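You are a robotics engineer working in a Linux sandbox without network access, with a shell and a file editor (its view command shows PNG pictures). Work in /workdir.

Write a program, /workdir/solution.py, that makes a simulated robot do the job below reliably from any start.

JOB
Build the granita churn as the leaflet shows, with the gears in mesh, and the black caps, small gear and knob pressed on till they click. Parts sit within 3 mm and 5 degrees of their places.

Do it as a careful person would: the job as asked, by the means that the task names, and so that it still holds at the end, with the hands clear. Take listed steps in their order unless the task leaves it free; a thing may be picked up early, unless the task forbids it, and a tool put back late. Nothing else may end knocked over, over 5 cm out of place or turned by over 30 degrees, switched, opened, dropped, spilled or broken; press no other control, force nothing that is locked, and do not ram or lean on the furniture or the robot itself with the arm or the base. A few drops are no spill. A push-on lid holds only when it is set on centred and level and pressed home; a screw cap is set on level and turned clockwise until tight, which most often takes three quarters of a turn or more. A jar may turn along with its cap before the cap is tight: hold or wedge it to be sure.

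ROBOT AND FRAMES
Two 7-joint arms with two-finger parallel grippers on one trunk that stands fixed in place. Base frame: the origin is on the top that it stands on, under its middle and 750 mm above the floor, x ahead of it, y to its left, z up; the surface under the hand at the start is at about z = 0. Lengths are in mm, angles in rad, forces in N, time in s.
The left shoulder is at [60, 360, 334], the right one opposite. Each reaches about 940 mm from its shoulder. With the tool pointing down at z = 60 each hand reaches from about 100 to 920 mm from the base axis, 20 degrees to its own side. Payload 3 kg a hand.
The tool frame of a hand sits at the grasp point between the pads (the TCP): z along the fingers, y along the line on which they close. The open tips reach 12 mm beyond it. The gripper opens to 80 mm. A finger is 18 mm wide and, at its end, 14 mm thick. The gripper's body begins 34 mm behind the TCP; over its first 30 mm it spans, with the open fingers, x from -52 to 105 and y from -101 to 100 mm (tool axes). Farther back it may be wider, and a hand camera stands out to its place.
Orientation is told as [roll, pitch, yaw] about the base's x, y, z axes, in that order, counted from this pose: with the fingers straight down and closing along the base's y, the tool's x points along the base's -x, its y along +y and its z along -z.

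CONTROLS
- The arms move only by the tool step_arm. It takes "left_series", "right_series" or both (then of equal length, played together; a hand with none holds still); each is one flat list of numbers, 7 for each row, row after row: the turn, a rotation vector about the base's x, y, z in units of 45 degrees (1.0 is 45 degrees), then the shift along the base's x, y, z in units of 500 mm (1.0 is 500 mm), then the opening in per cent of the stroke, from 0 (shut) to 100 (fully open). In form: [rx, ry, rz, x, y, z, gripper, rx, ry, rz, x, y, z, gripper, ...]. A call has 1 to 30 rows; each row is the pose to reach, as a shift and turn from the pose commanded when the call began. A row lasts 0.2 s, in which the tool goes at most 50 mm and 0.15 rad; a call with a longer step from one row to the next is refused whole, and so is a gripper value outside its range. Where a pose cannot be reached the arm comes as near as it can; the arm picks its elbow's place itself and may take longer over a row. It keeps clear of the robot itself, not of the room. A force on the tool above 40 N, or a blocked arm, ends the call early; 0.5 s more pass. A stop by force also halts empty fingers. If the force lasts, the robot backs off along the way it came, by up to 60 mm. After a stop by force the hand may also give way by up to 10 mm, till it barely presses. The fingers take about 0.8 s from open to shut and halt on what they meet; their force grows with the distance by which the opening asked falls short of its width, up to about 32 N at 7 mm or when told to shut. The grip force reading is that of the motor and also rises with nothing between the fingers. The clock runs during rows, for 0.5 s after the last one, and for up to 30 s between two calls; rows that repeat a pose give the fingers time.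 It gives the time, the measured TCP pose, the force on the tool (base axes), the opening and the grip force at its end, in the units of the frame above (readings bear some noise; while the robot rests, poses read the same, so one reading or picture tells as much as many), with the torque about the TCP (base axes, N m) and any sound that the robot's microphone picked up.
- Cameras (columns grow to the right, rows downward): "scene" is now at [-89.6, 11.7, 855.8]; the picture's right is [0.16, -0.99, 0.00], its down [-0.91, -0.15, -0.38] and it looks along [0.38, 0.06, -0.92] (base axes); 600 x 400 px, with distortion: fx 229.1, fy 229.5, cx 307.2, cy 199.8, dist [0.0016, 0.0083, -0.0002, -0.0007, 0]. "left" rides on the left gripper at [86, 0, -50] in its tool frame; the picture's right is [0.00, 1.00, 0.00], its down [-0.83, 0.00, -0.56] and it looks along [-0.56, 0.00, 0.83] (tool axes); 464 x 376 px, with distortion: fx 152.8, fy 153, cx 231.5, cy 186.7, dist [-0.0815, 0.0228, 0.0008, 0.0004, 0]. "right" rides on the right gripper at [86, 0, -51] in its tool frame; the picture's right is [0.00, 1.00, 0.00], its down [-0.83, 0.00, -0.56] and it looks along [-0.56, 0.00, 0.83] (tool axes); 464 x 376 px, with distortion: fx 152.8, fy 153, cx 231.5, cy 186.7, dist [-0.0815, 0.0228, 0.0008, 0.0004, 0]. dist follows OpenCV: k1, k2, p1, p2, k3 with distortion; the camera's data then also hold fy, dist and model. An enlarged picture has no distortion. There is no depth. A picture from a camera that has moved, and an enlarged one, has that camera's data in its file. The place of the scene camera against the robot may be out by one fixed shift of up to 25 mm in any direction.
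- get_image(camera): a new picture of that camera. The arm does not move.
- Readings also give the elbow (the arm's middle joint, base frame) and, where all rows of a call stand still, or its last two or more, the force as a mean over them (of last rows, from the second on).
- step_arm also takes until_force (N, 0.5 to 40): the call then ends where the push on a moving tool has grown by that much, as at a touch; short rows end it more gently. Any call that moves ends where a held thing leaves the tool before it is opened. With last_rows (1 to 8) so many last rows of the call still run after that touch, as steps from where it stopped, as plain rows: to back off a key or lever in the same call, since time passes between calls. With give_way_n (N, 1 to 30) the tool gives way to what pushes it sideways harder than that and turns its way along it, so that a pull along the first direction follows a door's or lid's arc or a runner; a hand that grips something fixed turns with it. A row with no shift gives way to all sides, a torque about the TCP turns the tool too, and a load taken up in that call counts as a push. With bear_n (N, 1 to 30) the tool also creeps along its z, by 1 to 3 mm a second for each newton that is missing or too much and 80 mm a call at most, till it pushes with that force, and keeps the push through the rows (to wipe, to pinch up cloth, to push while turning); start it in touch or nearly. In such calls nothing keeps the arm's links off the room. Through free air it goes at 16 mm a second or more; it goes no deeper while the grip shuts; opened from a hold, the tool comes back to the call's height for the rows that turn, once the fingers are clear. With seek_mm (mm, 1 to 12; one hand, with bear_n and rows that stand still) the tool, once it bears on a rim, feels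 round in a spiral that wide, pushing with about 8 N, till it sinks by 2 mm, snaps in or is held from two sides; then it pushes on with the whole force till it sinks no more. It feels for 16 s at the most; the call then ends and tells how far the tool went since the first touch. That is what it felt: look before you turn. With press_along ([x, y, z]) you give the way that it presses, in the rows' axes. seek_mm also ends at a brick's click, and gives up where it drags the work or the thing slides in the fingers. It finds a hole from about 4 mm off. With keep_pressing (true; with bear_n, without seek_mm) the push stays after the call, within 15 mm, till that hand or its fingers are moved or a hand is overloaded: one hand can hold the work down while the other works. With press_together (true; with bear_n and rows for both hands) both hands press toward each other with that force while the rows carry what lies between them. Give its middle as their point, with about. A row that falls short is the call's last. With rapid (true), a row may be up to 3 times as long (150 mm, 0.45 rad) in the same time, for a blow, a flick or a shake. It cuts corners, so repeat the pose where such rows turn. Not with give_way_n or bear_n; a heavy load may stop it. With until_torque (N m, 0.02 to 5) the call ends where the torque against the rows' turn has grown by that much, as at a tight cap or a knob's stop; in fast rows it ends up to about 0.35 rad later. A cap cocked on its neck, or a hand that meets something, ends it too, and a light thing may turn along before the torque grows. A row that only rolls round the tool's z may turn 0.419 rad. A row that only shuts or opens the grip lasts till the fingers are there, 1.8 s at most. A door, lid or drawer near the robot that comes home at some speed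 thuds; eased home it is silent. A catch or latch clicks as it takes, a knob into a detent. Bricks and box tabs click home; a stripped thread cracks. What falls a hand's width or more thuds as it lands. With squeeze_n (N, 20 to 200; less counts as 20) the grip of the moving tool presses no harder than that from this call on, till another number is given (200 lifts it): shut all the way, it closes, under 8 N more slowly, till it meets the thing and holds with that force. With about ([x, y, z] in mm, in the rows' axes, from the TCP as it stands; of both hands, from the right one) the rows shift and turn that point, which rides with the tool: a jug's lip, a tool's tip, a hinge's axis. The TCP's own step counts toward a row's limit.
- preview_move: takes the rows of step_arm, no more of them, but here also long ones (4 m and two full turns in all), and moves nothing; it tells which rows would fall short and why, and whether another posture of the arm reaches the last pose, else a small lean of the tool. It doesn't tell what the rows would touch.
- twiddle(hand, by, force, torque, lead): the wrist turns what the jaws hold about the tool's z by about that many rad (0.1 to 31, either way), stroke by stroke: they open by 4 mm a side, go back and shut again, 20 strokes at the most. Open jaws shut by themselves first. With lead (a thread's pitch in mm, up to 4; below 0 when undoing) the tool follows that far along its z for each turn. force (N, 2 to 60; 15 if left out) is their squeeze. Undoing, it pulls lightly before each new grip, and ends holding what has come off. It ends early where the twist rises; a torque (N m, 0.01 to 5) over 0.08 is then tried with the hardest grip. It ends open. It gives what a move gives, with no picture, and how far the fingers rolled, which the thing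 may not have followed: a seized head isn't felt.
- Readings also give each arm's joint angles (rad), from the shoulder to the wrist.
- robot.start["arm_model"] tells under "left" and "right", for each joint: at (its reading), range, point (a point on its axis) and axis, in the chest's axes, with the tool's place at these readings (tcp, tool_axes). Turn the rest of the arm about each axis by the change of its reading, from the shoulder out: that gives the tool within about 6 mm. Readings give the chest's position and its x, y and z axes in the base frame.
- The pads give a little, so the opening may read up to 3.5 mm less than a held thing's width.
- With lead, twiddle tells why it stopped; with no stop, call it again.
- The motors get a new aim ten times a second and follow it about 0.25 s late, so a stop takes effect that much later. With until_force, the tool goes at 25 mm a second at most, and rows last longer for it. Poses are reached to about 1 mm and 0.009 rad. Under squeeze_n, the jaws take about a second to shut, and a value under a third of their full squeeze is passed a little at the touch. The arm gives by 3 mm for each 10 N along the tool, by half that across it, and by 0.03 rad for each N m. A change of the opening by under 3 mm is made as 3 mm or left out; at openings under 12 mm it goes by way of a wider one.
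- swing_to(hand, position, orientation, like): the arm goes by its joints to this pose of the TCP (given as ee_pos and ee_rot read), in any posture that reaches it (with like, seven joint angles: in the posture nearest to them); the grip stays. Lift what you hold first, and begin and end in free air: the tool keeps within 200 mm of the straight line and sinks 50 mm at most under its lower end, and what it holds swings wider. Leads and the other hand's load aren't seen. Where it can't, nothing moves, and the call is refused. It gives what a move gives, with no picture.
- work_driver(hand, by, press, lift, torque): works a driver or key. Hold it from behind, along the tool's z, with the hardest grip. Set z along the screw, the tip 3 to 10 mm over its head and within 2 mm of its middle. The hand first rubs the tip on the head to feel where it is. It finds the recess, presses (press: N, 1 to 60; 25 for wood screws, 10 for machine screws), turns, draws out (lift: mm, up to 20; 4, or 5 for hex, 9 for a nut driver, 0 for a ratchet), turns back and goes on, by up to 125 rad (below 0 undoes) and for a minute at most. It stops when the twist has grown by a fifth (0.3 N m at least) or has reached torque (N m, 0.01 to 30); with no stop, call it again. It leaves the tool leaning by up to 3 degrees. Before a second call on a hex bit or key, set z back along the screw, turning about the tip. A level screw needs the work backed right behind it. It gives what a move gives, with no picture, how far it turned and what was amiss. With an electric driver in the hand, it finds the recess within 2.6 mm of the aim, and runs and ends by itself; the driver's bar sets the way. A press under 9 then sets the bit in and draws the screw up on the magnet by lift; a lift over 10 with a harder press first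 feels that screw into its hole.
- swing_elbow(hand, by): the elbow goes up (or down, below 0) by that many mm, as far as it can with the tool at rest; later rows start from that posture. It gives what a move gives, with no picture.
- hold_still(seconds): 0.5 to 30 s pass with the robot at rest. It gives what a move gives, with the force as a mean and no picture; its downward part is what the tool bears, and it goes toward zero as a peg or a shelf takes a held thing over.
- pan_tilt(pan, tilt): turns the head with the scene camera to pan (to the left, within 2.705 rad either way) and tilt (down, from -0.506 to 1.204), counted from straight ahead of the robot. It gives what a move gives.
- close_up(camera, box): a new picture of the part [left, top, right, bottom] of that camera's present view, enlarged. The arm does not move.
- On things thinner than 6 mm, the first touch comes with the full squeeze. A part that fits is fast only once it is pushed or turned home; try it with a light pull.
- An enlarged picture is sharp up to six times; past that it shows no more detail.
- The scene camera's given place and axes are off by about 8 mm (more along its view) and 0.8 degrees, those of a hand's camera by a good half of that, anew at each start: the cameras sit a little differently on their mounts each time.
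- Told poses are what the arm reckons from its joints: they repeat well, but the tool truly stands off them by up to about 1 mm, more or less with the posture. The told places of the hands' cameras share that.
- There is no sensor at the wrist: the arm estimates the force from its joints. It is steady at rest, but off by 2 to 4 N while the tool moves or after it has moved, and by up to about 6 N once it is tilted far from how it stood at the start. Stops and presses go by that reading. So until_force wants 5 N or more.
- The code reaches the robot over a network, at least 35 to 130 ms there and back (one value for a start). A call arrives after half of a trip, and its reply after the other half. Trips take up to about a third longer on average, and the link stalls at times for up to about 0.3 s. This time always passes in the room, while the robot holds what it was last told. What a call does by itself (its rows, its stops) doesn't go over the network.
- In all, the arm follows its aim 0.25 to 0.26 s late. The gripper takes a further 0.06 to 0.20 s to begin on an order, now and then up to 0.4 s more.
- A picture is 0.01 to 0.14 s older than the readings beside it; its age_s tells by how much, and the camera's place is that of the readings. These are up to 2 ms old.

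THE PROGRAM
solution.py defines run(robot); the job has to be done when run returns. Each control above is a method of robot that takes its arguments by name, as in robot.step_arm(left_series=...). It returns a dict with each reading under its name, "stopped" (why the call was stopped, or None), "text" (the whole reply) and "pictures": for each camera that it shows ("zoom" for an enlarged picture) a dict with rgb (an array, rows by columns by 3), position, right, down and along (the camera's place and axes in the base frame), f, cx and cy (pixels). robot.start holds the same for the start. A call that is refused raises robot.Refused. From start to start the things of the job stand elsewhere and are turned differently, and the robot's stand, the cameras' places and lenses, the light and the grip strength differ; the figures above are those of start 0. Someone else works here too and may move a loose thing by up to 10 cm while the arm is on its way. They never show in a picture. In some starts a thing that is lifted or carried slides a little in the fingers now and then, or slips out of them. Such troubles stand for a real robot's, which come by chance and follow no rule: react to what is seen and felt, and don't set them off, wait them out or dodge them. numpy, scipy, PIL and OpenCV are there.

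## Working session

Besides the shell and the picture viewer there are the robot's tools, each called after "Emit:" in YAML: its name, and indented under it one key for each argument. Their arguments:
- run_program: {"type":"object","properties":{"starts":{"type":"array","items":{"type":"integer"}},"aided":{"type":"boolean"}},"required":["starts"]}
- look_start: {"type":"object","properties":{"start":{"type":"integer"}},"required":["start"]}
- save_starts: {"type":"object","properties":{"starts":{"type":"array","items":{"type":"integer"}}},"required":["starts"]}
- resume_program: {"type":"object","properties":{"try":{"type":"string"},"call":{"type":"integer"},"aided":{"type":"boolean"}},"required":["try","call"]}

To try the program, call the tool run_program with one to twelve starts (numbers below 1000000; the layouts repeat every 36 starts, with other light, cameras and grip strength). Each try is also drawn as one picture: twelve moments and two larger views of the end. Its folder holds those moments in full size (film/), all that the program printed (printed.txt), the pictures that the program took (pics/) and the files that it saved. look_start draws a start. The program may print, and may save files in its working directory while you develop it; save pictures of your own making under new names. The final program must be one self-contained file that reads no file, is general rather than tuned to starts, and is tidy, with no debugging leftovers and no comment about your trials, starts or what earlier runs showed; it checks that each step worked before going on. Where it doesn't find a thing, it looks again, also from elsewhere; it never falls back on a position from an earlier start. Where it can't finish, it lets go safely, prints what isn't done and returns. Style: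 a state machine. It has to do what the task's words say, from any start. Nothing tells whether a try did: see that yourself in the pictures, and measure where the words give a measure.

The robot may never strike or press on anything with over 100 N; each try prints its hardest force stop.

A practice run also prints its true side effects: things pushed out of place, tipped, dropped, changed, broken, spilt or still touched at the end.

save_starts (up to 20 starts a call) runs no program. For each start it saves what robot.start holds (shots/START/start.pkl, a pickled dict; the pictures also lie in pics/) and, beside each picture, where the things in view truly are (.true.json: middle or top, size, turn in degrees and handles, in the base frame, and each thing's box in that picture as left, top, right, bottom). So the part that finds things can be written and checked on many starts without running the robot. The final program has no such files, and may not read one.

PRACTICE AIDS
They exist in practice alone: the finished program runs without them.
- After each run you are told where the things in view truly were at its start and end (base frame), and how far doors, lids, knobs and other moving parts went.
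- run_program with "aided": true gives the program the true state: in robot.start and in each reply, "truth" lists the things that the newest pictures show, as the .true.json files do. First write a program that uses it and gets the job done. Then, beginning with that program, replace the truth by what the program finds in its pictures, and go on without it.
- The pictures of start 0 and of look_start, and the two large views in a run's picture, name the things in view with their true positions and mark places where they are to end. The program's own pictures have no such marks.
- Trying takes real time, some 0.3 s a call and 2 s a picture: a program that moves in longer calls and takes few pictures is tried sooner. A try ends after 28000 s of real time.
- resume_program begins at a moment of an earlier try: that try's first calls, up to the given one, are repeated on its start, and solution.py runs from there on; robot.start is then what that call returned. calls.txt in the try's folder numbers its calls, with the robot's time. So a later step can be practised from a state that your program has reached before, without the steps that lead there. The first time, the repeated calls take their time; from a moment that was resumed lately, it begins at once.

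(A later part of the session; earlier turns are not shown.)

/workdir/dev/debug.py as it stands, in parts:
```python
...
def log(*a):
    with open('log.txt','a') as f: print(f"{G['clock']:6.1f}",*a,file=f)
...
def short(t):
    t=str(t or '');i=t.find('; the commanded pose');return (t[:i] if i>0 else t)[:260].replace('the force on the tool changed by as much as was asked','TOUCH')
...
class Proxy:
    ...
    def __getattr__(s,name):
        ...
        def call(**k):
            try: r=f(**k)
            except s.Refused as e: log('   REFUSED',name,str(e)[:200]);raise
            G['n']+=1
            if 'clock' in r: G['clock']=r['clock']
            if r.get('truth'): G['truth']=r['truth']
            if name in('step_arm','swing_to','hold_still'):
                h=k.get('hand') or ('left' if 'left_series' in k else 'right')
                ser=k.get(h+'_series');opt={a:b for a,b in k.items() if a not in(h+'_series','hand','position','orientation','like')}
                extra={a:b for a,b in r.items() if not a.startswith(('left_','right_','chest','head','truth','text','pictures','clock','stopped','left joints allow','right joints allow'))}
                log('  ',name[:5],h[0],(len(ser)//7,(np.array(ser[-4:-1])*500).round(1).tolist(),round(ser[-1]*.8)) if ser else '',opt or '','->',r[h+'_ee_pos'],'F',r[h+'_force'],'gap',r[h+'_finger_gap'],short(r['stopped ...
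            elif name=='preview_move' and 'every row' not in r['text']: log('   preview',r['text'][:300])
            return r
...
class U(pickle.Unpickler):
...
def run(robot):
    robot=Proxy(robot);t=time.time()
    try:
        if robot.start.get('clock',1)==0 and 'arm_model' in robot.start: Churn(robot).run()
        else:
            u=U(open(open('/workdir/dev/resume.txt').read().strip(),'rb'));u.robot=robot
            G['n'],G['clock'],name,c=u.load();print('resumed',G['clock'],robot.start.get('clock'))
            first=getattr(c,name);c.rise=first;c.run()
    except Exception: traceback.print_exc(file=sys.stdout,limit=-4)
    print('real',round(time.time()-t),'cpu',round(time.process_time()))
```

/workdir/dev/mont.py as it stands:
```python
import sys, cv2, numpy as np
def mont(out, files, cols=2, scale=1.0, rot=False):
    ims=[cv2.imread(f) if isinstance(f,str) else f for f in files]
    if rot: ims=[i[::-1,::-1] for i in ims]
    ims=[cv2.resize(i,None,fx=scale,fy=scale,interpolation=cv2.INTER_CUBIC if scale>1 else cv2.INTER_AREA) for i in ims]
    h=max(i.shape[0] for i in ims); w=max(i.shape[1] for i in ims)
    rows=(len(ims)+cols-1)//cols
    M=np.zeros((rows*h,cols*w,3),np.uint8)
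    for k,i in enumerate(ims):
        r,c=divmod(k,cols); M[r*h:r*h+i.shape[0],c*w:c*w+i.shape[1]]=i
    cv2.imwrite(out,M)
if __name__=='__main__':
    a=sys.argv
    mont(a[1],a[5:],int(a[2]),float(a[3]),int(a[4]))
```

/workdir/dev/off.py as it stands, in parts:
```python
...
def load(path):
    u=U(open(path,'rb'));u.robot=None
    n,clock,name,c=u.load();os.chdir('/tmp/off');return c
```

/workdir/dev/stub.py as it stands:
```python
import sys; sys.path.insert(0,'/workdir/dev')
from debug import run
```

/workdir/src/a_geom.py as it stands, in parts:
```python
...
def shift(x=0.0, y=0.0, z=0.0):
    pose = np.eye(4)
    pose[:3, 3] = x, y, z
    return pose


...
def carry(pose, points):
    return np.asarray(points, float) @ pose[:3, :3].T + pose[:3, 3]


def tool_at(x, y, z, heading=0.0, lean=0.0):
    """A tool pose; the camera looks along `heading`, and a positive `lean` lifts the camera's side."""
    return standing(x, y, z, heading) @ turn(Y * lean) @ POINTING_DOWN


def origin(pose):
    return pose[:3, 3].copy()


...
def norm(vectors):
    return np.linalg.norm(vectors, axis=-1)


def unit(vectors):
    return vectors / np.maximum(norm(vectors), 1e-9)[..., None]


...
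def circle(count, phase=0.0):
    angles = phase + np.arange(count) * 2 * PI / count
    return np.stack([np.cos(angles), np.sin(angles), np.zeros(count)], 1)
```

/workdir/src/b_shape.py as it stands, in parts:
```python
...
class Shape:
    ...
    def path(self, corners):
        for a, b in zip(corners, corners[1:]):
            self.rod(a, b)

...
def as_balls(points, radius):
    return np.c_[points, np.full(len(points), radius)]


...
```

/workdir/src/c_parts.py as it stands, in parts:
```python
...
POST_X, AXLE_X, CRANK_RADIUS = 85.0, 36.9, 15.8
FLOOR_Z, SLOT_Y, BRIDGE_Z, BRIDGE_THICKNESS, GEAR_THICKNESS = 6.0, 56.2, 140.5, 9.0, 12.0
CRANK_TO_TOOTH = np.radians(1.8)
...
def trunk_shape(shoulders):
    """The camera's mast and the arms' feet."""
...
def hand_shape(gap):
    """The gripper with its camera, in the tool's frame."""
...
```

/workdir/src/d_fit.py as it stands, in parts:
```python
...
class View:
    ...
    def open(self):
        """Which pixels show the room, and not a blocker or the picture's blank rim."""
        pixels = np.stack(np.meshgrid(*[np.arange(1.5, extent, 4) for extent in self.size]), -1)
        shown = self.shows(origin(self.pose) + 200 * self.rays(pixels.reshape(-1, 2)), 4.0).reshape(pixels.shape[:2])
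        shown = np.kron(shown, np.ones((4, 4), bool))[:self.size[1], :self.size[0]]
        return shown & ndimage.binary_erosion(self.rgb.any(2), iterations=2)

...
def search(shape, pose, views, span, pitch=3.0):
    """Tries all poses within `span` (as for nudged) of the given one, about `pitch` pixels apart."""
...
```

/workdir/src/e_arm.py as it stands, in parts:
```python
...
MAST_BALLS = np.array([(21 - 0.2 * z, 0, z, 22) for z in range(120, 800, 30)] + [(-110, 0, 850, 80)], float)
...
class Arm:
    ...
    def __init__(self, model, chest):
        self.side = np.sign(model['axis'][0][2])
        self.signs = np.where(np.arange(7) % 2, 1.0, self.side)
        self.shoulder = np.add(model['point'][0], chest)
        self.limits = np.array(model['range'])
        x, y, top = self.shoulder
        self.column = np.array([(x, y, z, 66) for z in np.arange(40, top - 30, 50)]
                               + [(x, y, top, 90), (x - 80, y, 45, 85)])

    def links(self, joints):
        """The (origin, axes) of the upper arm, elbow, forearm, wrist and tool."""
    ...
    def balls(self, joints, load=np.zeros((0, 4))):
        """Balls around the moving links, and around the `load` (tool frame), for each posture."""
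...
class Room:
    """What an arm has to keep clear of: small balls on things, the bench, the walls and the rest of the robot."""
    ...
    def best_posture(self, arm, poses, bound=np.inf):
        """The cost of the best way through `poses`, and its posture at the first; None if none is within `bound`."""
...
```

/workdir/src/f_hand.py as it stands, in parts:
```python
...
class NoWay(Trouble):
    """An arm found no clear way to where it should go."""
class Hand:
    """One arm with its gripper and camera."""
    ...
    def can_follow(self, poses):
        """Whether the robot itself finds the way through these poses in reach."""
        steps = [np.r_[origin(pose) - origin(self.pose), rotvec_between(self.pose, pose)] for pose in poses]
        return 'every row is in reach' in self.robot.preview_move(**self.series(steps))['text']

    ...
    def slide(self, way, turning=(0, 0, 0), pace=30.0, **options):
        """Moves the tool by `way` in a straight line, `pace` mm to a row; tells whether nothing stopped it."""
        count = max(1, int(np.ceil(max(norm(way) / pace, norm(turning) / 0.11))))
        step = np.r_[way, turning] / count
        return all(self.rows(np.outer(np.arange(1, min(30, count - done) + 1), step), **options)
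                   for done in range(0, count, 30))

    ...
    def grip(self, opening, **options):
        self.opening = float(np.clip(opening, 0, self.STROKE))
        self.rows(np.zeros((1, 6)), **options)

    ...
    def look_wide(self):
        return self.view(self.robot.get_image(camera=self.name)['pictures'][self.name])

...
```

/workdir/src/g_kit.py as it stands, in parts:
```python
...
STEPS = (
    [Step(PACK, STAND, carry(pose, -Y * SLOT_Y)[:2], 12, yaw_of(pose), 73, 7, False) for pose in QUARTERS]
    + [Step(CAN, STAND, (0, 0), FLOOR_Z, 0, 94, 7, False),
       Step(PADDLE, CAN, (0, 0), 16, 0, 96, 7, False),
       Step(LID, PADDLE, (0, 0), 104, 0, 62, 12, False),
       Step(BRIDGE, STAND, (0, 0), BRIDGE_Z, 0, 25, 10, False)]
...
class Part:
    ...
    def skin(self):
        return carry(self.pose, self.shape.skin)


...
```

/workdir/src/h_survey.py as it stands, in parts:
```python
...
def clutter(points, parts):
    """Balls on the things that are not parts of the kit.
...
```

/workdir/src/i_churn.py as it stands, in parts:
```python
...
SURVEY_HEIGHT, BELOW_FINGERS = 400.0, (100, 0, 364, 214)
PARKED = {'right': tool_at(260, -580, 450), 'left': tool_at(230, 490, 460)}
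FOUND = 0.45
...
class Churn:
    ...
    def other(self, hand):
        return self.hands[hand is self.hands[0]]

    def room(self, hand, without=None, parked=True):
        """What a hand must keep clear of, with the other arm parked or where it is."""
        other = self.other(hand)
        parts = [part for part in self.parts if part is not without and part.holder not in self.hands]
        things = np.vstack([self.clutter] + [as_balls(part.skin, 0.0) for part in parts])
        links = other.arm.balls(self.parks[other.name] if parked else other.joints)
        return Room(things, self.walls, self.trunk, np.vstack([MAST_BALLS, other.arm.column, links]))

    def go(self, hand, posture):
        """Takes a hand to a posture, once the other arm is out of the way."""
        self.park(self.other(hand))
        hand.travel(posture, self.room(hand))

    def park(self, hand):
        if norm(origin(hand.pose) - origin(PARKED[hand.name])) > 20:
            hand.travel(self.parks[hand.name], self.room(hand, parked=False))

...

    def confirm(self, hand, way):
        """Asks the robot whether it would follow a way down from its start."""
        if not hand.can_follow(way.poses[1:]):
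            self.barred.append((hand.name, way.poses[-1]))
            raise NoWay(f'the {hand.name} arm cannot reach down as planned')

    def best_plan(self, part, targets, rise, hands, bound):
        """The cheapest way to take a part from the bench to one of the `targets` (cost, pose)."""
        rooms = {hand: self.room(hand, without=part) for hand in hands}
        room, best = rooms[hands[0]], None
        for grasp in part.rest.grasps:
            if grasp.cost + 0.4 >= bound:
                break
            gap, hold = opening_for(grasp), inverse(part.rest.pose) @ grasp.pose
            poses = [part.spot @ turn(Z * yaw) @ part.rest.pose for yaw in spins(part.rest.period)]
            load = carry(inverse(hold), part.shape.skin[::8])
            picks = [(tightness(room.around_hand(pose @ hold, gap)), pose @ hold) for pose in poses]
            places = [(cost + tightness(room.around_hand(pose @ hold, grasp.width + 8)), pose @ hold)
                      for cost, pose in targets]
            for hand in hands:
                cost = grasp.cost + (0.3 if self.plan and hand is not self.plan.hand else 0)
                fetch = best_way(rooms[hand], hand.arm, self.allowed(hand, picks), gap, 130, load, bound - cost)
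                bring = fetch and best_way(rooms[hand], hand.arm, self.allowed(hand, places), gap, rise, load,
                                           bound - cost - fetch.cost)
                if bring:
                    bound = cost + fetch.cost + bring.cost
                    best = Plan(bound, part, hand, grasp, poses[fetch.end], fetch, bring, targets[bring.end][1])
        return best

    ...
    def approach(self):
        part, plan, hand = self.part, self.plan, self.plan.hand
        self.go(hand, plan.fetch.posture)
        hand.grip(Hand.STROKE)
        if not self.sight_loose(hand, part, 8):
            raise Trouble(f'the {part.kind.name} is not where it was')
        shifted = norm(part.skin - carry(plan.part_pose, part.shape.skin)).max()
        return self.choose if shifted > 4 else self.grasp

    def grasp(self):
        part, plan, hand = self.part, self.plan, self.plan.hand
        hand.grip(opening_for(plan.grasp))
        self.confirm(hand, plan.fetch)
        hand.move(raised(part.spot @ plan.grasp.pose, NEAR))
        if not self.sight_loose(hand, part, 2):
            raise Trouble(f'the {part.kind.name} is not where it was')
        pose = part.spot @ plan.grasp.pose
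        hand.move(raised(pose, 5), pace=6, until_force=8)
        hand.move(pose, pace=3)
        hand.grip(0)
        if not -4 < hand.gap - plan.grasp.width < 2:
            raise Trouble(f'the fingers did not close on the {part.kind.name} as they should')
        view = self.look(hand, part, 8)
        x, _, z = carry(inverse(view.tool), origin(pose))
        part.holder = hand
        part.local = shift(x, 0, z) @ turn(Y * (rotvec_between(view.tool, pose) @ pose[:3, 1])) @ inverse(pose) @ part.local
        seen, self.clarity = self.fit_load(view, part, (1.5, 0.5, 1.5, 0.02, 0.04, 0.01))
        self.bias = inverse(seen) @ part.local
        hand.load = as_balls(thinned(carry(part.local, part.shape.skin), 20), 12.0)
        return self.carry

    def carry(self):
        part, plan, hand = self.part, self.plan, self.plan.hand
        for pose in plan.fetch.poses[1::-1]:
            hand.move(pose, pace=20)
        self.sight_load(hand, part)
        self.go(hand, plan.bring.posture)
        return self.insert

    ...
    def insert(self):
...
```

```bash
cd /workdir && cp dev/stub.py solution.py; cat > /tmp/t.py <<'E'
import sys;sys.path.insert(0,'/workdir/dev')
from lib import *
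import re
out=pickle.load(open('/workdir/runs/013_start0/prev.pkl','rb'))
for o in out[:9]: print(o[0],o[1],o[3][:420])
print(collections.Counter(w for o in out for w in set(re.findall(r"row \d+: ([^;]*);",o[3]))))
E
python /tmp/t.py
```

```text
right 0 right hand would fall short: row 17, 18, 19, 20, 21, 22, 23, 24, 25, 26, 27, 28 (row 17: the arm would meet the robot's body; short by 4.0 mm and 0.0 rad; no clear posture reaches the last pose from here)
right 1 right hand would fall short: row 2, 3, 4, 5, 6, 7, 8, 9, 10, 11, 12, 13, 14, 15, 16, 17, 18, 19, 20, 21, 22, 23, 24, 25, 26, 27, 28 (row 2: the arm would meet the other arm; short by 362.0 mm and 0.227 rad; no clear posture reaches the last pose from here)
right 2 right hand would fall short: row 15, 16, 17, 18, 19, 20, 21, 22, 23, 24, 25, 26, 27, 28 (row 15: the arm would meet the robot's body; short by 9.0 mm and 0.0 rad; no clear posture reaches the last pose from here)
right 0 right hand would fall short: row 2, 3, 4, 5, 6, 7, 8, 9, 10, 11, 12, 13, 14, 15, 16, 17, 18, 19, 20, 21, 22, 23, 24, 25, 26, 27, 28 (row 2: joint 2, 4 at its end (1 is at the shoulder); short by 184.0 mm and 0.175 rad; no clear posture reaches the last pose from here)
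right 1 right hand would fall short: row 3, 4, 5, 6, 7, 8, 9, 10, 11, 12, 13, 14, 15, 16, 17, 18, 19, 20, 21, 22, 23, 24, 25, 26, 27, 28 (row 3: the arm would meet the other arm; short by 200.0 mm and 0.0 rad; no clear posture reaches the last pose from here)
right 2 right hand would fall short: row 9, 10, 11, 12, 13, 14, 15, 16, 17, 18, 19, 20, 21, 22, 23, 24, 25, 26, 27, 28 (row 9: the arm would meet the robot's body; short by 4.0 mm and 0.0 rad; no clear posture reaches the last pose from here)
right 0 right hand would fall short: row 3, 4, 5, 6, 7, 8, 9, 10, 11, 12, 13, 14, 15, 16, 17, 18, 19, 20, 21, 22, 23, 24, 25, 26, 27, 28 (row 3: the arm would meet the robot's body; short by 205.0 mm and 0.017 rad; no clear posture reaches the last pose from here; it does with the tool turned by [0.367, 0.367, 0.0] rad about the base axes)
right 1 right hand would fall short: row 17, 18, 19, 20, 21, 22, 23, 24, 25, 26, 27, 28 (row 17: the arm would meet the other arm; short by 7.0 mm and 0.0 rad; no clear posture reaches the last pose from here)
right 2 right hand would fall short: row 12, 13, 14, 15, 16, 17, 18, 19, 20, 21, 22, 23, 24, 25, 26, 27, 28 (row 12: the arm would meet the robot's body; short by 13.0 mm and 0.0 rad; no clear posture reaches the last pose from here)
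Counter({"the arm would meet the robot's body": 258, 'the arm would meet the other arm': 83, 'the arm is stretched': 47, 'joint 4 at its end (1 is at the shoulder)': 41, 'joint 2, 4 at its end (1 is at the shoulder)': 36, 'joint 7 at its end (1 is at the shoulder)': 24, 'joint 4, 6 at its end (1 is at the shoulder)': 11, 'joint 4, 7 at its end (1 is at the shoulder)': 6, 'joint 2, 7 at its end (1 is at the shoulder)': 5, 'joint 2, 4, 7 at its end (1 is at the shoulder)': 1})
```

```bash
cd /workdir && cat > /tmp/t.py <<'E'
import sys;sys.path.insert(0,'/workdir/dev')
from lib import *
import re
np.set_printoptions(precision=0,suppress=True,linewidth=200)
out=pickle.load(open('/workdir/runs/013_start0/prev.pkl','rb'))
trunk=trunk_shape([(60,-360,334),(60,360,334)]);hs=hand_shape(80).skin
tree=cKDTree(trunk.skin)
rows=[]
for name,k,poses,text in out:
    m=re.search(r"\(row (\d+): ([^;]*); short by ([\d.]+) mm and ([\d.]+)",text)
    if not m or int(m[1])<4 or 'meet' not in m[2] or float(m[3])>25: continue
    i=int(m[1])-1;P=poses[i];d=unit(origin(poses[i-1])-origin(P));P=shift(*d*min(float(m[3]),10))@P
    pts=carry(P,hs);dist,idx=tree.query(pts);j=dist.argmin()
    kind='mast' if k==0 else 'own' if (k==1)==(name=='left') else 'other'
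    c=np.array([(0,0),(60,360),(60,-360)][k])
    rows.append((kind,P[2,3],dist[j],name,m[2][19:],hs[j],trunk.skin[idx[j]]-np.r_[c,0],norm(origin(P)[:2]-c),np.degrees(np.arccos(-P[2,2]))))
for kind in('mast','own','other'):
    r=sorted([x for x in rows if x[0]==kind],key=lambda x:x[2]);print(kind,len(r),np.percentile([x[2] for x in r],[0,10,25,50,75,90,100]))
    for x in r[::max(1,len(r)//16)]: print('  z',x[1],'gap',round(x[2]),x[3],x[4],'hand',x[5],'trunk',x[6],'r',round(x[7]),'lean',round(x[8]))
E
python /tmp/t.py
```

```text
Traceback (most recent call last):
  File "/tmp/t.py", line 6, in <module>
    trunk=trunk_shape([(60,-360,334),(60,360,334)]);hs=hand_shape(80).skin
                                                       ^^^^^^^^^^^^^^^^^^^
  File "/workdir/src/b_shape.py", line 113, in skin
    low, high = outline.min(0), outline.max(0)
                ~~~~~~~~~~~^^^
ValueError: zero-size array to reduction operation minimum which has no identity
```

```bash
cd /workdir && sed -i 's/hs=hand_shape(80).skin/h=hand_shape(80).moved(np.eye(4));h.rod((-60,-110,-240),(115,110,15));hs=h.skin;hs=hs[abs(h.distance(hs))<1]/' /tmp/t.py && python /tmp/t.py
```

```text
mast 48 [ 0.  1.  1.  1.  6. 34. 97.]
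  z 13.0 gap 0 right the robot's body hand [ 16. 101. -57.] trunk [38. 24. 70.] r 147 lean 0
  z 13.0 gap 1 right the robot's body hand [  45.   -3. -107.] trunk [ 74. -21.  94.] r 136 lean 23
  z 13.0 gap 1 right the robot's body hand [ 36.  12. -87.] trunk [ 70.  19. 107.] r 80 lean 23
  z 13.0 gap 1 right the robot's body hand [ -20. -104.  -93.] trunk [ 51. -27. 107.] r 160 lean 0
  z 13.0 gap 1 left the robot's body hand [ 20. -97. -72.] trunk [ 23. -39.  85.] r 120 lean 0
  z 13.0 gap 1 left the robot's body hand [  -8.  -45. -119.] trunk [74. 19. 94.] r 159 lean 43
  z 13.0 gap 1 left the robot's body hand [ 25. -68. -72.] trunk [ 15. -43.  85.] r 99 lean 0
  z 13.0 gap 1 left the robot's body hand [102.  -3. -62.] trunk [ 33. -30.  75.] r 144 lean 0
  z 100.0 gap 1 right the robot's body hand [-10. -58. -13.] trunk [ 55.  -6. 107.] r 85 lean 23
  z 160.0 gap 2 left the robot's body hand [ -13. -100.  -48.] trunk [ -5.   0. 210.] r 97 lean 23
  z 230.0 gap 2 left the robot's body hand [ -34.  -33. -209.] trunk [-35.   0. 360.] r 140 lean 43
  z 160.0 gap 3 right the robot's body hand [ 16.  96. -42.] trunk [ -4.   0. 204.] r 95 lean 23
  z 13.0 gap 6 left the robot's body hand [109. -13. -72.] trunk [44.  9. 35.] r 170 lean 23
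  z 13.0 gap 9 right the robot's body hand [109. -13. -72.] trunk [44. -6. 35.] r 175 lean 23
  z 160.0 gap 28 right the robot's body hand [ -20. -104.  -98.] trunk [ -5.   0. 213.] r 154 lean 43
  z 30.0 gap 55 right the robot's body hand [  20. -102.  -97.] trunk [ 74. -27. 106.] r 230 lean 23
own 65 [ 15.  24.  30.  37.  45.  97. 160.]
  z 13.0 gap 15 left the robot's body hand [  7. -52.  12.] trunk [54. 48.  6.] r 125 lean 43
  z 30.0 gap 23 right the robot's body hand [105.  16. -67.] trunk [ -4. -63.  96.] r 165 lean 0
  z 30.0 gap 25 left the robot's body hand [ 19. 101. -53.] trunk [29. 59. 79.] r 188 lean 0
  z 13.0 gap 27 left the robot's body hand [-18. 101. -52.] trunk [58. 33. 64.] r 190 lean 0
  z 13.0 gap 30 left the robot's body hand [-18. 101. -52.] trunk [60. 30. 61.] r 190 lean 0
  z 30.0 gap 31 right the robot's body hand [ 19. 101. -53.] trunk [-58.  72.  80.] r 178 lean 0
  z 30.0 gap 34 left the robot's body hand [  20. -102.  -97.] trunk [ 60. -16. 108.] r 210 lean 23
  z 13.0 gap 35 left the robot's body hand [-18. 101. -52.] trunk [66. 13. 59.] r 184 lean 0
  z 13.0 gap 37 right the robot's body hand [103. -16. -64.] trunk [-2. 66. 73.] r 179 lean 0
  z 13.0 gap 39 left the robot's body hand [-52. -13. -48.] trunk [ 66. -11.  59.] r 159 lean 0
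  z 30.0 gap 41 right the robot's body hand [-20. -99. -53.] trunk [45. 47. 79.] r 188 lean 0
  z 30.0 gap 42 right the robot's body hand [-18. 103. -76.] trunk [31. 57. 89.] r 214 lean 23
  z 230.0 gap 45 right the robot's body hand [  17. -100.  -48.] trunk [ 50. -36. 260.] r 199 lean 23
  z 230.0 gap 64 left the robot's body hand [-18. 101. -52.] trunk [ 56.  26. 260.] r 230 lean 23
  z 230.0 gap 84 right the robot's body hand [103. -16. -64.] trunk [ 62.   6. 260.] r 234 lean 0
  z 230.0 gap 114 left the robot's body hand [-20.  97. -53.] trunk [ 55.  29. 260.] r 234 lean 0
  z 160.0 gap 160 left the robot's body hand [-21. -99. -98.] trunk [ 22.  58. 260.] r 275 lean 0
other 59 [ 18.  32.  35.  39.  43.  73. 126.]
  z 160.0 gap 18 right the other arm hand [ 20. 101. -97.] trunk [ 61.  -9. 260.] r 170 lean 0
  z 13.0 gap 23 right the robot's body hand [  7. -52.  12.] trunk [ 47. -54.   6.] r 138 lean 43
  z 230.0 gap 32 left the other arm hand [ 17. -97. -43.] trunk [ 62.   6. 260.] r 189 lean 0
  z 30.0 gap 33 right the other arm hand [ -30.   37. -239.] trunk [ 57. -20. 239.] r 210 lean 23
  z 160.0 gap 35 left the other arm hand [109. -13. -72.] trunk [ 23.  56. 230.] r 194 lean 0
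  z 13.0 gap 35 right the robot's body hand [ 19. 101. -53.] trunk [ 60. -30.  64.] r 205 lean 0
  z 30.0 gap 36 right the other arm hand [ 16.  96. -42.] trunk [ 65. -11.  74.] r 170 lean 23
  z 13.0 gap 36 right the robot's body hand [ 19. 101. -53.] trunk [ 53. -40.  64.] r 200 lean 0
  z 30.0 gap 37 right the robot's body hand [-18. 101. -52.] trunk [ 58. -30.  79.] r 205 lean 0
  z 13.0 gap 39 left the robot's body hand [109. -13. -72.] trunk [31. 57. 84.] r 205 lean 0
  z 100.0 gap 39 left the robot's body hand [ -20. -104.  -98.] trunk [ 38.  47. 201.] r 205 lean 0
  z 30.0 gap 39 left the robot's body hand [  17. -104.  -98.] trunk [ 56.  28. 108.] r 214 lean 23
  z 13.0 gap 41 left the robot's body hand [109.  12. -72.] trunk [59. 28. 79.] r 214 lean 0
  z 30.0 gap 41 right the robot's body hand [-15. -94. -38.] trunk [ 44. -49.  69.] r 164 lean 23
  z 13.0 gap 42 right the robot's body hand [105.  16. -67.] trunk [ 61. -11. 113.] r 177 lean 23
  z 30.0 gap 45 left the other arm hand [105.  16. -67.] trunk [ 60. -11. 127.] r 168 lean 23
  z 230.0 gap 60 right the other arm hand [ 96.  16. -52.] trunk [ 58. -23. 260.] r 200 lean 0
  z 160.0 gap 72 right the other arm hand [ 7. 51. 12.] trunk [  12. -333.  107.] r 279 lean 23
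  z 230.0 gap 86 right the other arm hand [-52.  17. -48.] trunk [ 14. -60. 260.] r 200 lean 0
  z 13.0 gap 121 left the other arm hand [ 19. 101. -53.] trunk [59. 33. 55.] r 274 lean 0
```

```bash
cd /workdir && cat >> /tmp/t.py <<'E'
print('----')
res=collections.defaultdict(list)
for name,k,poses,text in out:
    m=re.search(r"\(row (\d+): ([^;]*); short by ([\d.]+) mm and ([\d.]+)",text)
    if not m or int(m[1])<4 or 'meet' not in m[2] or float(m[3])>25: continue
    i=int(m[1])-1;P=poses[i];d=unit(origin(poses[i-1])-origin(P));P=shift(*d*min(float(m[3]),10))@P
    pts=carry(P,hs);c=np.array([(0,0),(60,360),(60,-360)][k])
    kind='mast' if k==0 else 'own' if (k==1)==(name=='left') else 'other'
    r=norm(pts[:,:2]-c) if k else np.where(pts[:,2]>0,norm(pts[:,:2]-np.c_[21-0.2*pts[:,2],0*pts[:,2]]),999)
    j=r.argmin();res[kind].append((r[j],pts[j,2],np.degrees(np.arctan2(*(pts[j,:2]-c)[::-1])),hs[j],P[2,3]))
for k,v in res.items():
    v.sort(key=lambda x:x[0]);print(k,np.percentile([x[0] for x in v],[0,10,25,50,75,90,100]))
    for x in v[::len(v)//12]: print('   ',np.array(x[:3]),x[3],x[4])
E
python /tmp/t.py | sed -n '/----/,$p'
```

```text
----
mast [  5.  16.  21.  33.  43.  61. 133.]
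    [   5.  389. -180.] [ -23.  -41. -240.] 230.0
    [ 16. 153. -39.] [  17. -101.  -53.] 100.0
    [ 18. 184. 117.] [109. -13. -72.] 160.0
    [  21.  218. -109.] [ -20. -104.  -98.] 160.0
    [ 26. 217.  52.] [ -18. -101.  -54.] 160.0
    [30. 95. 12.] [ 20. 101. -97.] 13.0
    [34. 97. 16.] [  9. -53.   7.] 100.0
    [ 38.  24. -31.] [ 96.  16. -52.] 13.0
    [40. 86. -2.] [-25. -68. -73.] 13.0
    [ 43.  95. -63.] [ 27. -63. -82.] 13.0
    [57. 85. 33.] [109.   7. -72.] 13.0
    [ 67. 212. -35.] [ 16. 101. -52.] 160.0
own [ 73.  89.  93. 101. 107. 159. 222.]
    [ 73. 329.  58.] [ 93. -16. -48.] 230.0
    [87.  9. 40.] [  7. -52.  12.] 13.0
    [90. 69. 75.] [ 19. 101. -53.] 13.0
    [ 92. 110.  73.] [ 92.  12. -47.] 13.0
    [ 95. 110.  -4.] [ -18. -104.  -98.] 13.0
    [ 98. 147. -28.] [  17. -100.  -48.] 100.0
    [100. 110. -35.] [  20. -102.  -97.] 13.0
    [101. 159. -11.] [ 7. 55.  7.] 160.0
    [103. 102.  53.] [105.  16. -72.] 30.0
    [106.  68. -43.] [-18. 101. -52.] 13.0
    [110. 151.  89.] [ 19. 101. -53.] 100.0
    [136. 302.   8.] [109. -13. -72.] 230.0
    [172. 328.  26.] [-20. 102. -98.] 230.0
other [ 80.  94. 100. 103. 107. 135. 188.]
    [ 80. 257.  -7.] [ 20. 101. -97.] 160.0
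    [ 94. 238. -20.] [ -30.   37. -239.] 30.0
    [ 96. 232.  67.] [109. -13. -72.] 160.0
    [ 98. 128. -71.] [ -20. -104.  -98.] 30.0
    [100. 112.  14.] [103. -16. -64.] 13.0
    [101. 129.  60.] [103. -16. -64.] 30.0
    [101. 150. -97.] [-18.  99. -47.] 100.0
    [103. 112.  37.] [ 93. -16. -48.] 13.0
    [103.  85.  60.] [109. -13. -72.] 13.0
    [105.  85.  22.] [109.  12. -72.] 13.0
    [106.  85. -49.] [109.  12. -72.] 13.0
    [107. 113. -46.] [-52. -13. -83.] 30.0
    [117. 281. -60.] [ 19. 101. -53.] 230.0
    [133. 222.  28.] [-8. 51. 12.] 230.0
    [187. 110.  32.] [ 20. 101. -97.] 13.0
```

```bash
cd /workdir && python - <<'E'
p='src/e_arm.py';s=open(p).read()
s=s.replace("""        self.column = np.array([(x, y, z, 66) for z in np.arange(40, top - 30, 50)]
                               + [(x, y, top, 90), (x - 80, y, 45, 85)])
""","""        self.column = np.array([(x, y, z, 66) for z in np.arange(40, top - 30, 50)]
                               + [(x, y, top, 90), (x - 80, y, 45, 85)])
        self.fence = np.vstack([(x, y, z) + circle(60) * min(99, 84 + z / 3) for z in range(5, 200, 10)])
""")
open(p,'w').write(s)
p='src/i_churn.py';s=open(p).read()
s=s.replace("""        things = np.vstack([self.clutter] + [as_balls(part.skin, 0.0) for part in parts])
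        links = other.arm.balls(self.parks[other.name] if parked else other.joints)
        return Room(things, self.walls, self.trunk, np.vstack([MAST_BALLS, other.arm.column, links]))
""","""        points = np.vstack([hand.arm.fence, other.arm.fence] + [part.skin for part in parts])
        links = np.vstack([other.arm.column, other.arm.balls(self.parks[other.name] if parked else other.joints)])
        return Room(np.vstack([self.clutter, as_balls(points, 0.0)]), self.walls, self.trunk,
                    np.vstack([MAST_BALLS, links + (0, 0, 0, 18)]))
""")
s=s.replace("PARKED = {'right': tool_at(260, -580, 450), 'left': tool_at(230, 490, 460)}","PARKED = {'right': tool_at(280, -560, 600), 'left': tool_at(260, 490, 620)}")
s=s.replace("""        self.go(hand, plan.fetch.posture)
        hand.grip(Hand.STROKE)
""","""        self.go_to(hand, plan.fetch)
        hand.grip(Hand.STROKE)
""")
s=s.replace("        self.confirm(hand, plan.fetch)\n","")
s=s.replace("        self.go(hand, plan.bring.posture)\n","        self.go_to(hand, plan.bring)\n")
a=s.index("    def confirm(");b=s.index("    def best_plan")
s=s[:a]+s[b:]
s=s.replace("    def park(self, hand):",'''    def go_to(self, hand, way):
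        """Takes a hand to the top of a way, and asks the robot whether it would follow it down."""
        try:
            self.go(hand, way.posture)
            if not hand.can_follow(way.poses[1:]):
                raise NoWay(f'the {hand.name} arm cannot reach down as planned')
        except NoWay:
            self.barred.append((hand.name, way.poses[-1]))
            raise

    def park(self, hand):''')
open(p,'w').write(s)
p='src/c_parts.py';s=open(p).read()
s=s.replace("FLOOR_Z, SLOT_Y, BRIDGE_Z, BRIDGE_THICKNESS, GEAR_THICKNESS = 6.0,","FLOOR_Z, SLOT_Y, BRIDGE_Z, BRIDGE_THICKNESS, GEAR_THICKNESS = 12.0,")
open(p,'w').write(s)
p='src/g_kit.py';s=open(p).read()
s=s.replace("[:2], 12, yaw_of","[:2], FLOOR_Z, yaw_of").replace("FLOOR_Z, 0, 94, 7","FLOOR_Z, 0, 94, 7").replace("(0, 0), 16, 0, 96,","(0, 0), 16, 0, 101,").replace("(0, 0), 104, 0, 62,","(0, 0), 110, 0, 55,")
open(p,'w').write(s)
p='dev/debug.py';s=open(p).read()
s=s.replace("except s.Refused as e: log('   REFUSED',name,str(e)[:200]);raise","except s.Refused as e: G['n']+=1;log('   REFUSED',name,str(e)[:200],np.round(k.get('position',0)),np.round(k.get('like',0),2));raise")
s=s.replace("first=getattr(c,name);","c.parks={h.name:Room(c.clutter[:0],c.walls,c.trunk,MAST_BALLS).best_posture(h.arm,[PARKED[h.name]])[1] for h in c.hands};[setattr(h.arm,'fence',np.vstack([(*h.arm.shoulder[:2],z)+circle(60)*min(99,84+z/3) for z in range(5,200,10)])) for h in c.hands]\n            first=getattr(c,name);")
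open(p,'w').write(s)
E
grep -c . runs/012_start0/calls.txt; grep -i refus runs/012_start0/calls.txt | head -3; sed -n '308,318p' runs/012_start0/calls.txt; echo /workdir/runs/012_start0/ck/0310_choose.pkl > dev/resume.txt
```

```text
374
308 366.4 s swing_to
309 366.5 s close_up
310 366.5 s close_up
311 370.6 s swing_to
312 372.5 s swing_to
313 374.5 s swing_to
314 376.4 s swing_to
315 377.9 s swing_to
316 380.9 s swing_to
317 382.1 s swing_to
318 383.1 s swing_to
```

```bash
cd /workdir && sed -i "s/except s.Refused as e: G\['n'\]+=1;log/except s.Refused as e: log/" dev/debug.py
cat > dev/lg.sh <<'E'
#!/bin/bash
# usage: lg.sh RUN [pattern]
grep -E "${2:-plan|local|TROUBLE|preview|TOUCH|REFUSED|stopped|sound|click}" /workdir/runs/$1*/log.txt | sed 's/{.until_force.: /{uf /; s/stopped in row/row/; s/ (left hand)//; s/ (right hand)//; s/   */ /g' | cut -c1-${3:-240}
E
chmod +x dev/lg.sh
```

```text
(no output)
```

Emit:
resume_program:
  try: "runs/012_start0"
  call: 310
  aided: true

```text
start 0: the program ran to its end; ended at 457 s after 92 calls; force stops 0; side effects: gc bridge is still touched; picture: runs/014_start0/film.png
truly, at the start (base frame, mm): churn stand middle [391.0, 16.0, 82.0], turned -91.0 degrees; chiller pack middle [246.0, 17.0, 47.0], turned -96.0 degrees; chiller pack middle [402.0, 329.0, 47.0], turned 159.0 degrees; chiller pack middle [260.0, 122.0, 47.0], turned -88.0 degrees; chiller pack middle [153.0, 188.0, 47.0], turned 117.0 degrees; freezing can middle [433.0, 212.0, 53.0], turned 134.0 degrees; churn paddle middle [455.0, -192.0, 75.0], turned -15.0 degrees; can lid middle [204.0, 337.0, 14.0], turned 14.0 degrees; gear bridge middle [147.0, 20.0, 13.0], turned -114.0 degrees; large gear middle [233.0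, -217.0, 13.0], turned -87.0 degrees; locking cap middle [221.0, -106.0, 9.0], turned -68.0 degrees; locking cap middle [55.0, -239.0, 9.0], turned -131.0 degrees; small gear middle [351.0, -253.0, 11.0], turned 113.0 degrees; crank knob middle [276.0, -315.0, 9.0], turned -19.0 degrees; leaflet middle [621.0, 86.0, 133.0], turned -89.0 degrees; granita pot middle [280.0, -565.0, 28.0], turned -90.0 degrees
truly, at the end (base frame, mm): churn stand middle [391.0, 16.0, 82.0], turned -91.0 degrees; chiller pack middle [392.0, 73.0, 59.0], turned -1.0 degrees; chiller pack middle [391.0, -40.0, 59.0], turned -1.0 degrees; chiller pack middle [336.0, 16.0, 59.0], turned -91.0 degrees; chiller pack middle [448.0, 16.0, 59.0], turned 89.0 degrees; freezing can middle [391.0, 16.0, 65.0], turned 178.0 degrees; churn paddle middle [390.0, 16.0, 91.0], turned 179.0 degrees; can lid middle [390.0, 16.0, 124.0], turned 29.0 degrees; gear bridge middle [392.0, 17.0, 164.0], turned -91.0 degrees; large gear middle [233.0, -217.0, 13.0], turned -87.0 degrees; locking cap middle [221.0, -106.0, 9.0], turned -68.0 degrees; locking cap middle [55.0, -239.0, 9.0], turned -131.0 degrees; small gear middle [351.0, -253.0, 11.0], turned 113.0 degrees; crank knob middle [276.0, -315.0, 9.0], turned -19.0 degrees; leaflet middle [621.0, 86.0, 133.0], turned -89.0 degrees; press spindle middle [425.0, 435.0, 31.0], turned -90.0 degrees
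resumed 366.4 366.5
approach: the right arm found no clear way
approach: the right arm found no clear way
insert: the bridge did not go in
Not done: bridge, cap, cap, small gear, large gear, knob
real 51 cpu 9
```

```bash
cd /workdir && dev/lg.sh 014; tail -32 runs/014_start0/log.txt | cut -c1-200; ls runs/014_start0/dbg | tail -8
```

```text
 366.4 plan lid right cost 4.27 grasp 28 1.2 fetch 2.25 [205.39 335.74 31.28 0. -22.92 135. ] bring 0.52 [ 391.1 16.9 141.3 -0. -22.92 -151.2 ] cpu 0.8
 374.5 REFUSED swing_to it found no way there; nothing moved [205. 336. 161.] [ 0.81 0.7 0.58 1.72 -0. 0.62 -1.11]
 374.5 REFUSED swing_to it found no way there; nothing moved [205. 336. 161.] [ 0.81 0.7 0.58 1.72 -0. 0.62 -1.11]
 377.1 REFUSED swing_to it found no way there; nothing moved [205. 336. 161.] [ 0.81 0.7 0.58 1.72 -0. 0.62 -1.11]
 377.1 REFUSED swing_to it found no way there; nothing moved [205. 336. 161.] [ 0.81 0.7 0.58 1.72 -0. 0.62 -1.11]
 378.5 REFUSED swing_to it found no way there; nothing moved [205. 336. 161.] [ 0.81 0.7 0.58 1.72 -0. 0.62 -1.11]
 378.5 TROUBLE the right arm found no clear way
 378.5 plan lid right cost 5.01 grasp 28 1.2 fetch 3.28 [205.64 336.06 31.28 0. -22.92 150. ] bring 0.52 [ 391.1 16.9 141.3 -0. -22.92 -151.2 ] cpu 0.8
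 378.5 REFUSED swing_to it found no way there; nothing moved [206. 336. 161.] [ 0.73 0.78 0.68 1.63 -0.1 0.78 -1.31]
 381.4 REFUSED swing_to it found no way there; nothing moved [206. 336. 161.] [ 0.73 0.78 0.68 1.63 -0.1 0.78 -1.31]
 381.4 REFUSED swing_to it found no way there; nothing moved [206. 336. 161.] [ 0.73 0.78 0.68 1.63 -0.1 0.78 -1.31]
 382.6 REFUSED swing_to it found no way there; nothing moved [206. 336. 161.] [ 0.73 0.78 0.68 1.63 -0.1 0.78 -1.31]
 382.6 REFUSED swing_to it found no way there; nothing moved [206. 336. 161.] [ 0.73 0.78 0.68 1.63 -0.1 0.78 -1.31]
 383.8 REFUSED swing_to it found no way there; nothing moved [206. 336. 161.] [ 0.73 0.78 0.68 1.63 -0.1 0.78 -1.31]
 384.8 REFUSED swing_to it found no way there; nothing moved [206. 336. 161.] [ 0.73 0.78 0.68 1.63 -0.1 0.78 -1.31]
 384.8 TROUBLE the right arm found no clear way
 384.8 plan lid right cost 5.27 grasp 28 1.2 fetch 3.54 [ 205.8 337.25 31.28 0. -22.92 -165. ] bring 0.52 [ 391.1 16.9 141.3 -0. -22.92 -151.2 ] cpu 0.8
 416.6 step_ r (11, [-0.0, -0.0, -12.3], 0) {uf 12} -> [391.9, 17.2, 141.7] F [0.0, -1.2, 0.5] gap 26.2 row 9: TOUCH 
 426.2 local lid [ 0.25 -1.41 110.11 0. 0. -60. ] mine [390.7 15.5 123.6] true [390.0, 16.0, 124.0] yaw 29.0 tilt 0 z [110.0, 137.0]
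 426.2 plan bridge right cost 2.41 grasp 30 1.8 fetch 0.11 [157.9 43.51 15.68 0. 22.92 66.26] bring 0.5 [392.65 42.05 156.2 0. 22.92 88.93] cpu 0.6
 457.2 step_ r (3, [-0.0, -0.0, -10.2], 0) {uf 7} -> [392.6, 42.2, 167.1] F [0.9, -1.8, 0.9] gap 29.4 row 3: TOUCH 
 457.2 TROUBLE the bridge did not go in
 434.0    step_ r (1, [0.0, 0.0, 0.0], 80)  -> [158.4, 43.2, 145.9] F [0.1, -0.6, 1.6] gap 79.4  
 434.0      settle [-0.4  -0.35 -0.04] at [ 147.15   19.94 -113.78] 0.97
 434.0 STATE grasp 7 bridge calls 365
 435.4    step_ r (1, [0.0, 0.0, 0.0], 44)  -> [158.4, 43.2, 145.9] F [0.1, -0.6, 1.7] gap 43.5  
 436.8    step_ r (4, [-0.6, 0.8, -95.2], 44)  -> [157.9, 44.0, 51.0] F [1.0, -1.2, -0.3] gap 43.5  
 436.8      settle [ 0.07 -0.2   0.03] at [ 146.94   19.95 -113.75] 0.97
 438.7    step_ r (6, [-0.4, 0.0, -30.3], 44) {'until_force': 8} -> [157.6, 44.5, 20.1] F [0.5, -0.6, 0.4] gap 43.5  
 439.7    step_ r (2, [-0.1, -0.5, -4.4], 44)  -> [157.2, 44.0, 16.0] F [1.3, -1.8, 0.3] gap 43.5  
 440.6    step_ r (1, [0.0, 0.0, 0.0], 0)  -> [157.3, 44.0, 16.0] F [1.3, -1.7, 0.3] gap 29.4  
 440.6      fit fit_load [ 0.27  0.23 -0.46 -0.24  0.07  0.11] 0.99
 440.6 STATE carry 7 bridge calls 372
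 441.7    step_ r (2, [0.6, -0.5, 34.7], 0)  -> [157.8, 43.2, 50.9] F [0.2, -0.6, -0.9] gap 29.4  
 443.4    step_ r (5, [0.1, 0.3, 94.8], 0)  -> [157.7, 43.5, 145.6] F [1.6, -1.9, -2.5] gap 29.4  
 443.4      fit fit_load [ 0.03  0.19  0.06 -0.26  0.05  0.12] 0.98
 445.8    swing r   -> [247.8, 85.8, 222.8] F [-1.2, -0.2, -0.5] gap 29.4  
 447.6    swing r   -> [391.6, 42.7, 225.9] F [0.8, -0.3, 0.2] gap 29.4  
 447.6 STATE insert 7 bridge calls 378
 447.6      fit fit_load [ 0.06  0.04 -0.11 -0.22  0.38  0.11] 0.97
 447.6      fit sight_stand [-0.14  0.26  0.    0.    0.    0.06] 1.0
 449.4    step_ r (1, [1.1, -0.7, -29.5], 0)  -> [394.0, 41.5, 196.5] F [0.2, -0.7, 0.5] gap 29.4  
 450.2    step_ r (1, [-1.3, 0.5, -0.1], 0)  -> [392.4, 41.8, 196.4] F [0.2, -0.4, -0.2] gap 29.4  
 451.0    step_ r (1, [0.3, 0.2, -0.0], 0)  -> [392.4, 41.6, 197.1] F [1.3, -1.0, -0.3] gap 29.4  
 451.7    step_ r (1, [0.3, 0.4, -0.7], 0)  -> [393.3, 42.6, 195.8] F [1.4, -1.6, -1.6] gap 29.4  
 451.7      fit fit_load [ 0.11  0.05 -0.17 -0.25  0.32  0.12] 0.94
 451.7      fit sight_stand [-0.12  0.11  0.    0.    0.    0.01] 1.0
 452.7    step_ r (1, [-0.7, -0.5, -10.6], 0)  -> [392.1, 41.9, 185.6] F [1.8, 0.3, 0.2] gap 29.4  
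 453.6    step_ r (1, [0.5, 0.2, -0.4], 0)  -> [392.9, 41.9, 184.4] F [2.0, -1.7, -1.0] gap 29.4  
 455.8    step_ r (8, [-0.0, -0.0, -12.0], 0) {'until_force': 7} -> [392.5, 41.9, 172.8] F [-0.5, 0.0, 0.8] gap 29.4  
 457.2    step_ r (3, [-0.0, -0.0, -10.2], 0) {'until_force': 7} -> [392.6, 42.2, 167.1] F [0.9, -1.8, 0.9] gap 29.4 stopped in row 3 (right hand): TOUCH 
 457.2 TROUBLE the bridge did not go in
 457.2 STATE recover 7 bridge calls 390
 457.2 STATE give_up 7 bridge calls 390
0434.0_012_approach.jpg
0436.8_013_grasp.jpg
0440.6_014_grasp.jpg
0443.4_015_carry.jpg
0447.6_016_insert.jpg
0447.6_017_insert.jpg
0451.7_018_insert.jpg
0451.7_019_insert.jpg
```

```bash
cd /workdir && python - <<'E'
import cv2,numpy as np
d='runs/014_start0/dbg/'
ims=[cv2.imread(d+f) for f in ('0451.7_018_insert.jpg','0451.7_019_insert.jpg')]
print([i.shape for i in ims])
cv2.imwrite('/tmp/a.png',np.hstack([cv2.resize(i,None,fx=1.5,fy=1.5) for i in ims]))
E
ls runs/014_start0/film
```

```text
[(380, 464, 3), (380, 464, 3)]
00_235s.png
01_247s.png
02_260s.png
03_289s.png
04_308s.png
05_326s.png
06_344s.png
07_363s.png
08_383s.png
09_426s.png
10_449s.png
11_457s.png
```

View /tmp/a.png

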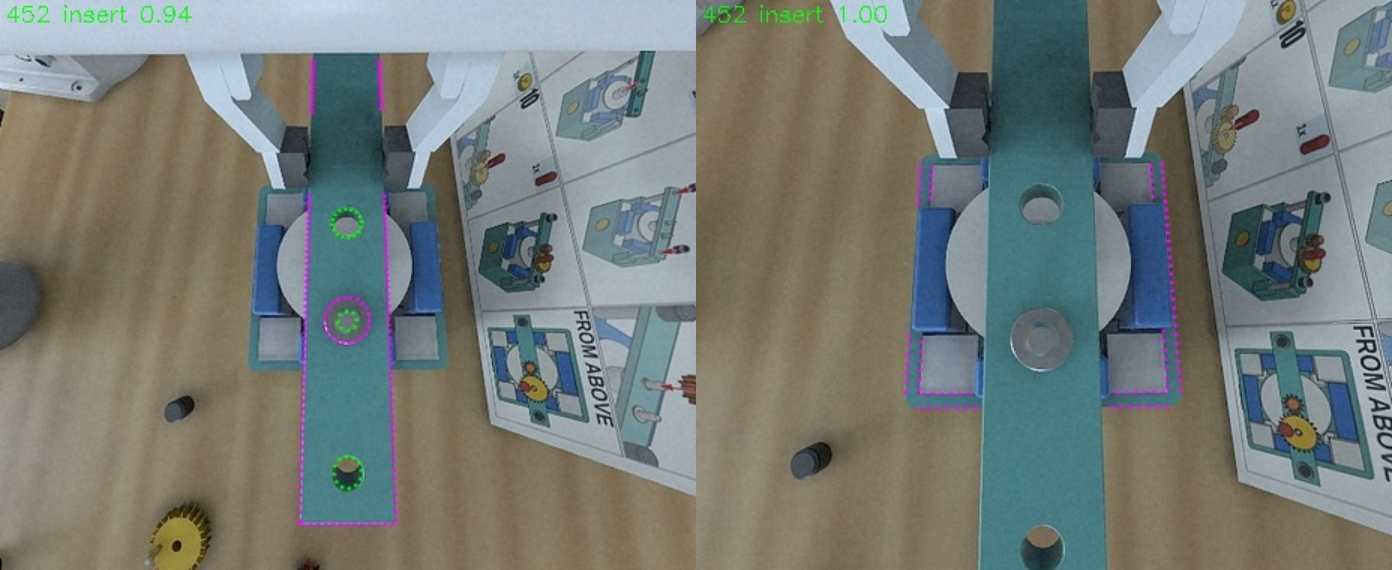

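View /workdir/runs/014_start0/film.png

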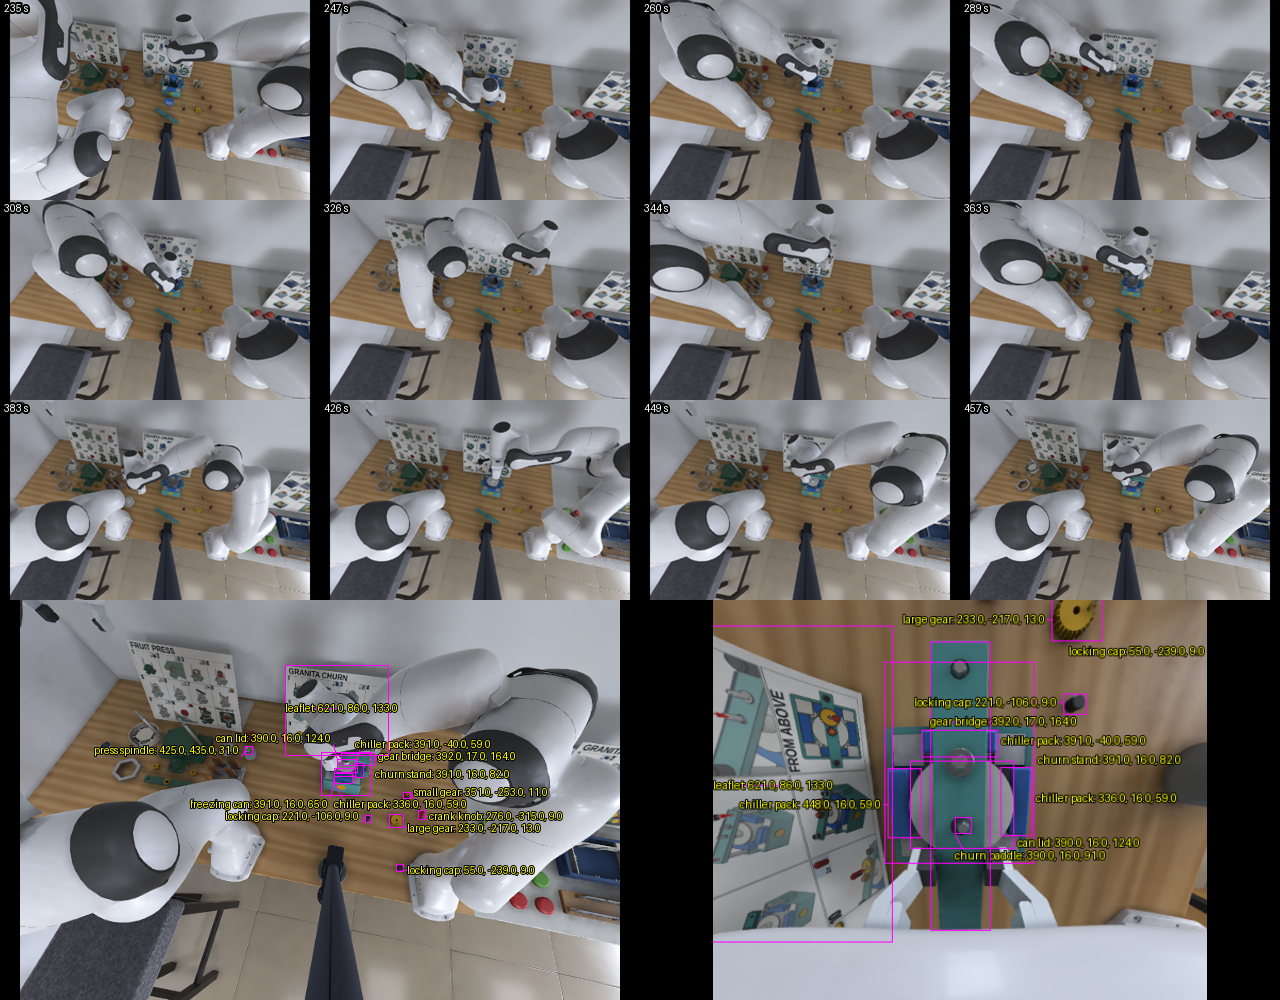

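```bash
cd /workdir && cat > dev/ex.py <<'E'
"""Experiments from a checkpoint."""
import sys;sys.path.insert(0,'/workdir/dev')
from debug import *
import debug
def start(robot,path):
    robot=Proxy(robot);u=U(open(path,'rb'));u.robot=robot
    G['n'],G['clock'],name,c=u.load();return c
def say(h,tag=''):
    r=h.reading;print(tag,r[h.name+'_ee_pos'],r[h.name+'_force'],r[h.name+'_wrist_torque'],short(r['stopped'])[:120])
def truth(h,*names):
    h.look_wide()
    for t in G['truth']:
        if any(n in t['name'] for n in names): print('  ',t['name'],t['centre'],t['yaw'],t['tilt'],t['foot_top_z'])
E
cat > solution.py <<'E'
import sys;sys.path.insert(0,'/workdir/dev')
from ex import *
def run(robot):
    c=start(robot,'/workdir/runs/014_start0/ck/0390_recover.pkl');h=c.plan.hand
    for i in range(8):
        h.slide(-Z*1.0);say(h,i)
    truth(h,'bridge','paddle','lid','stand')
E
```

```text
(no output)
```

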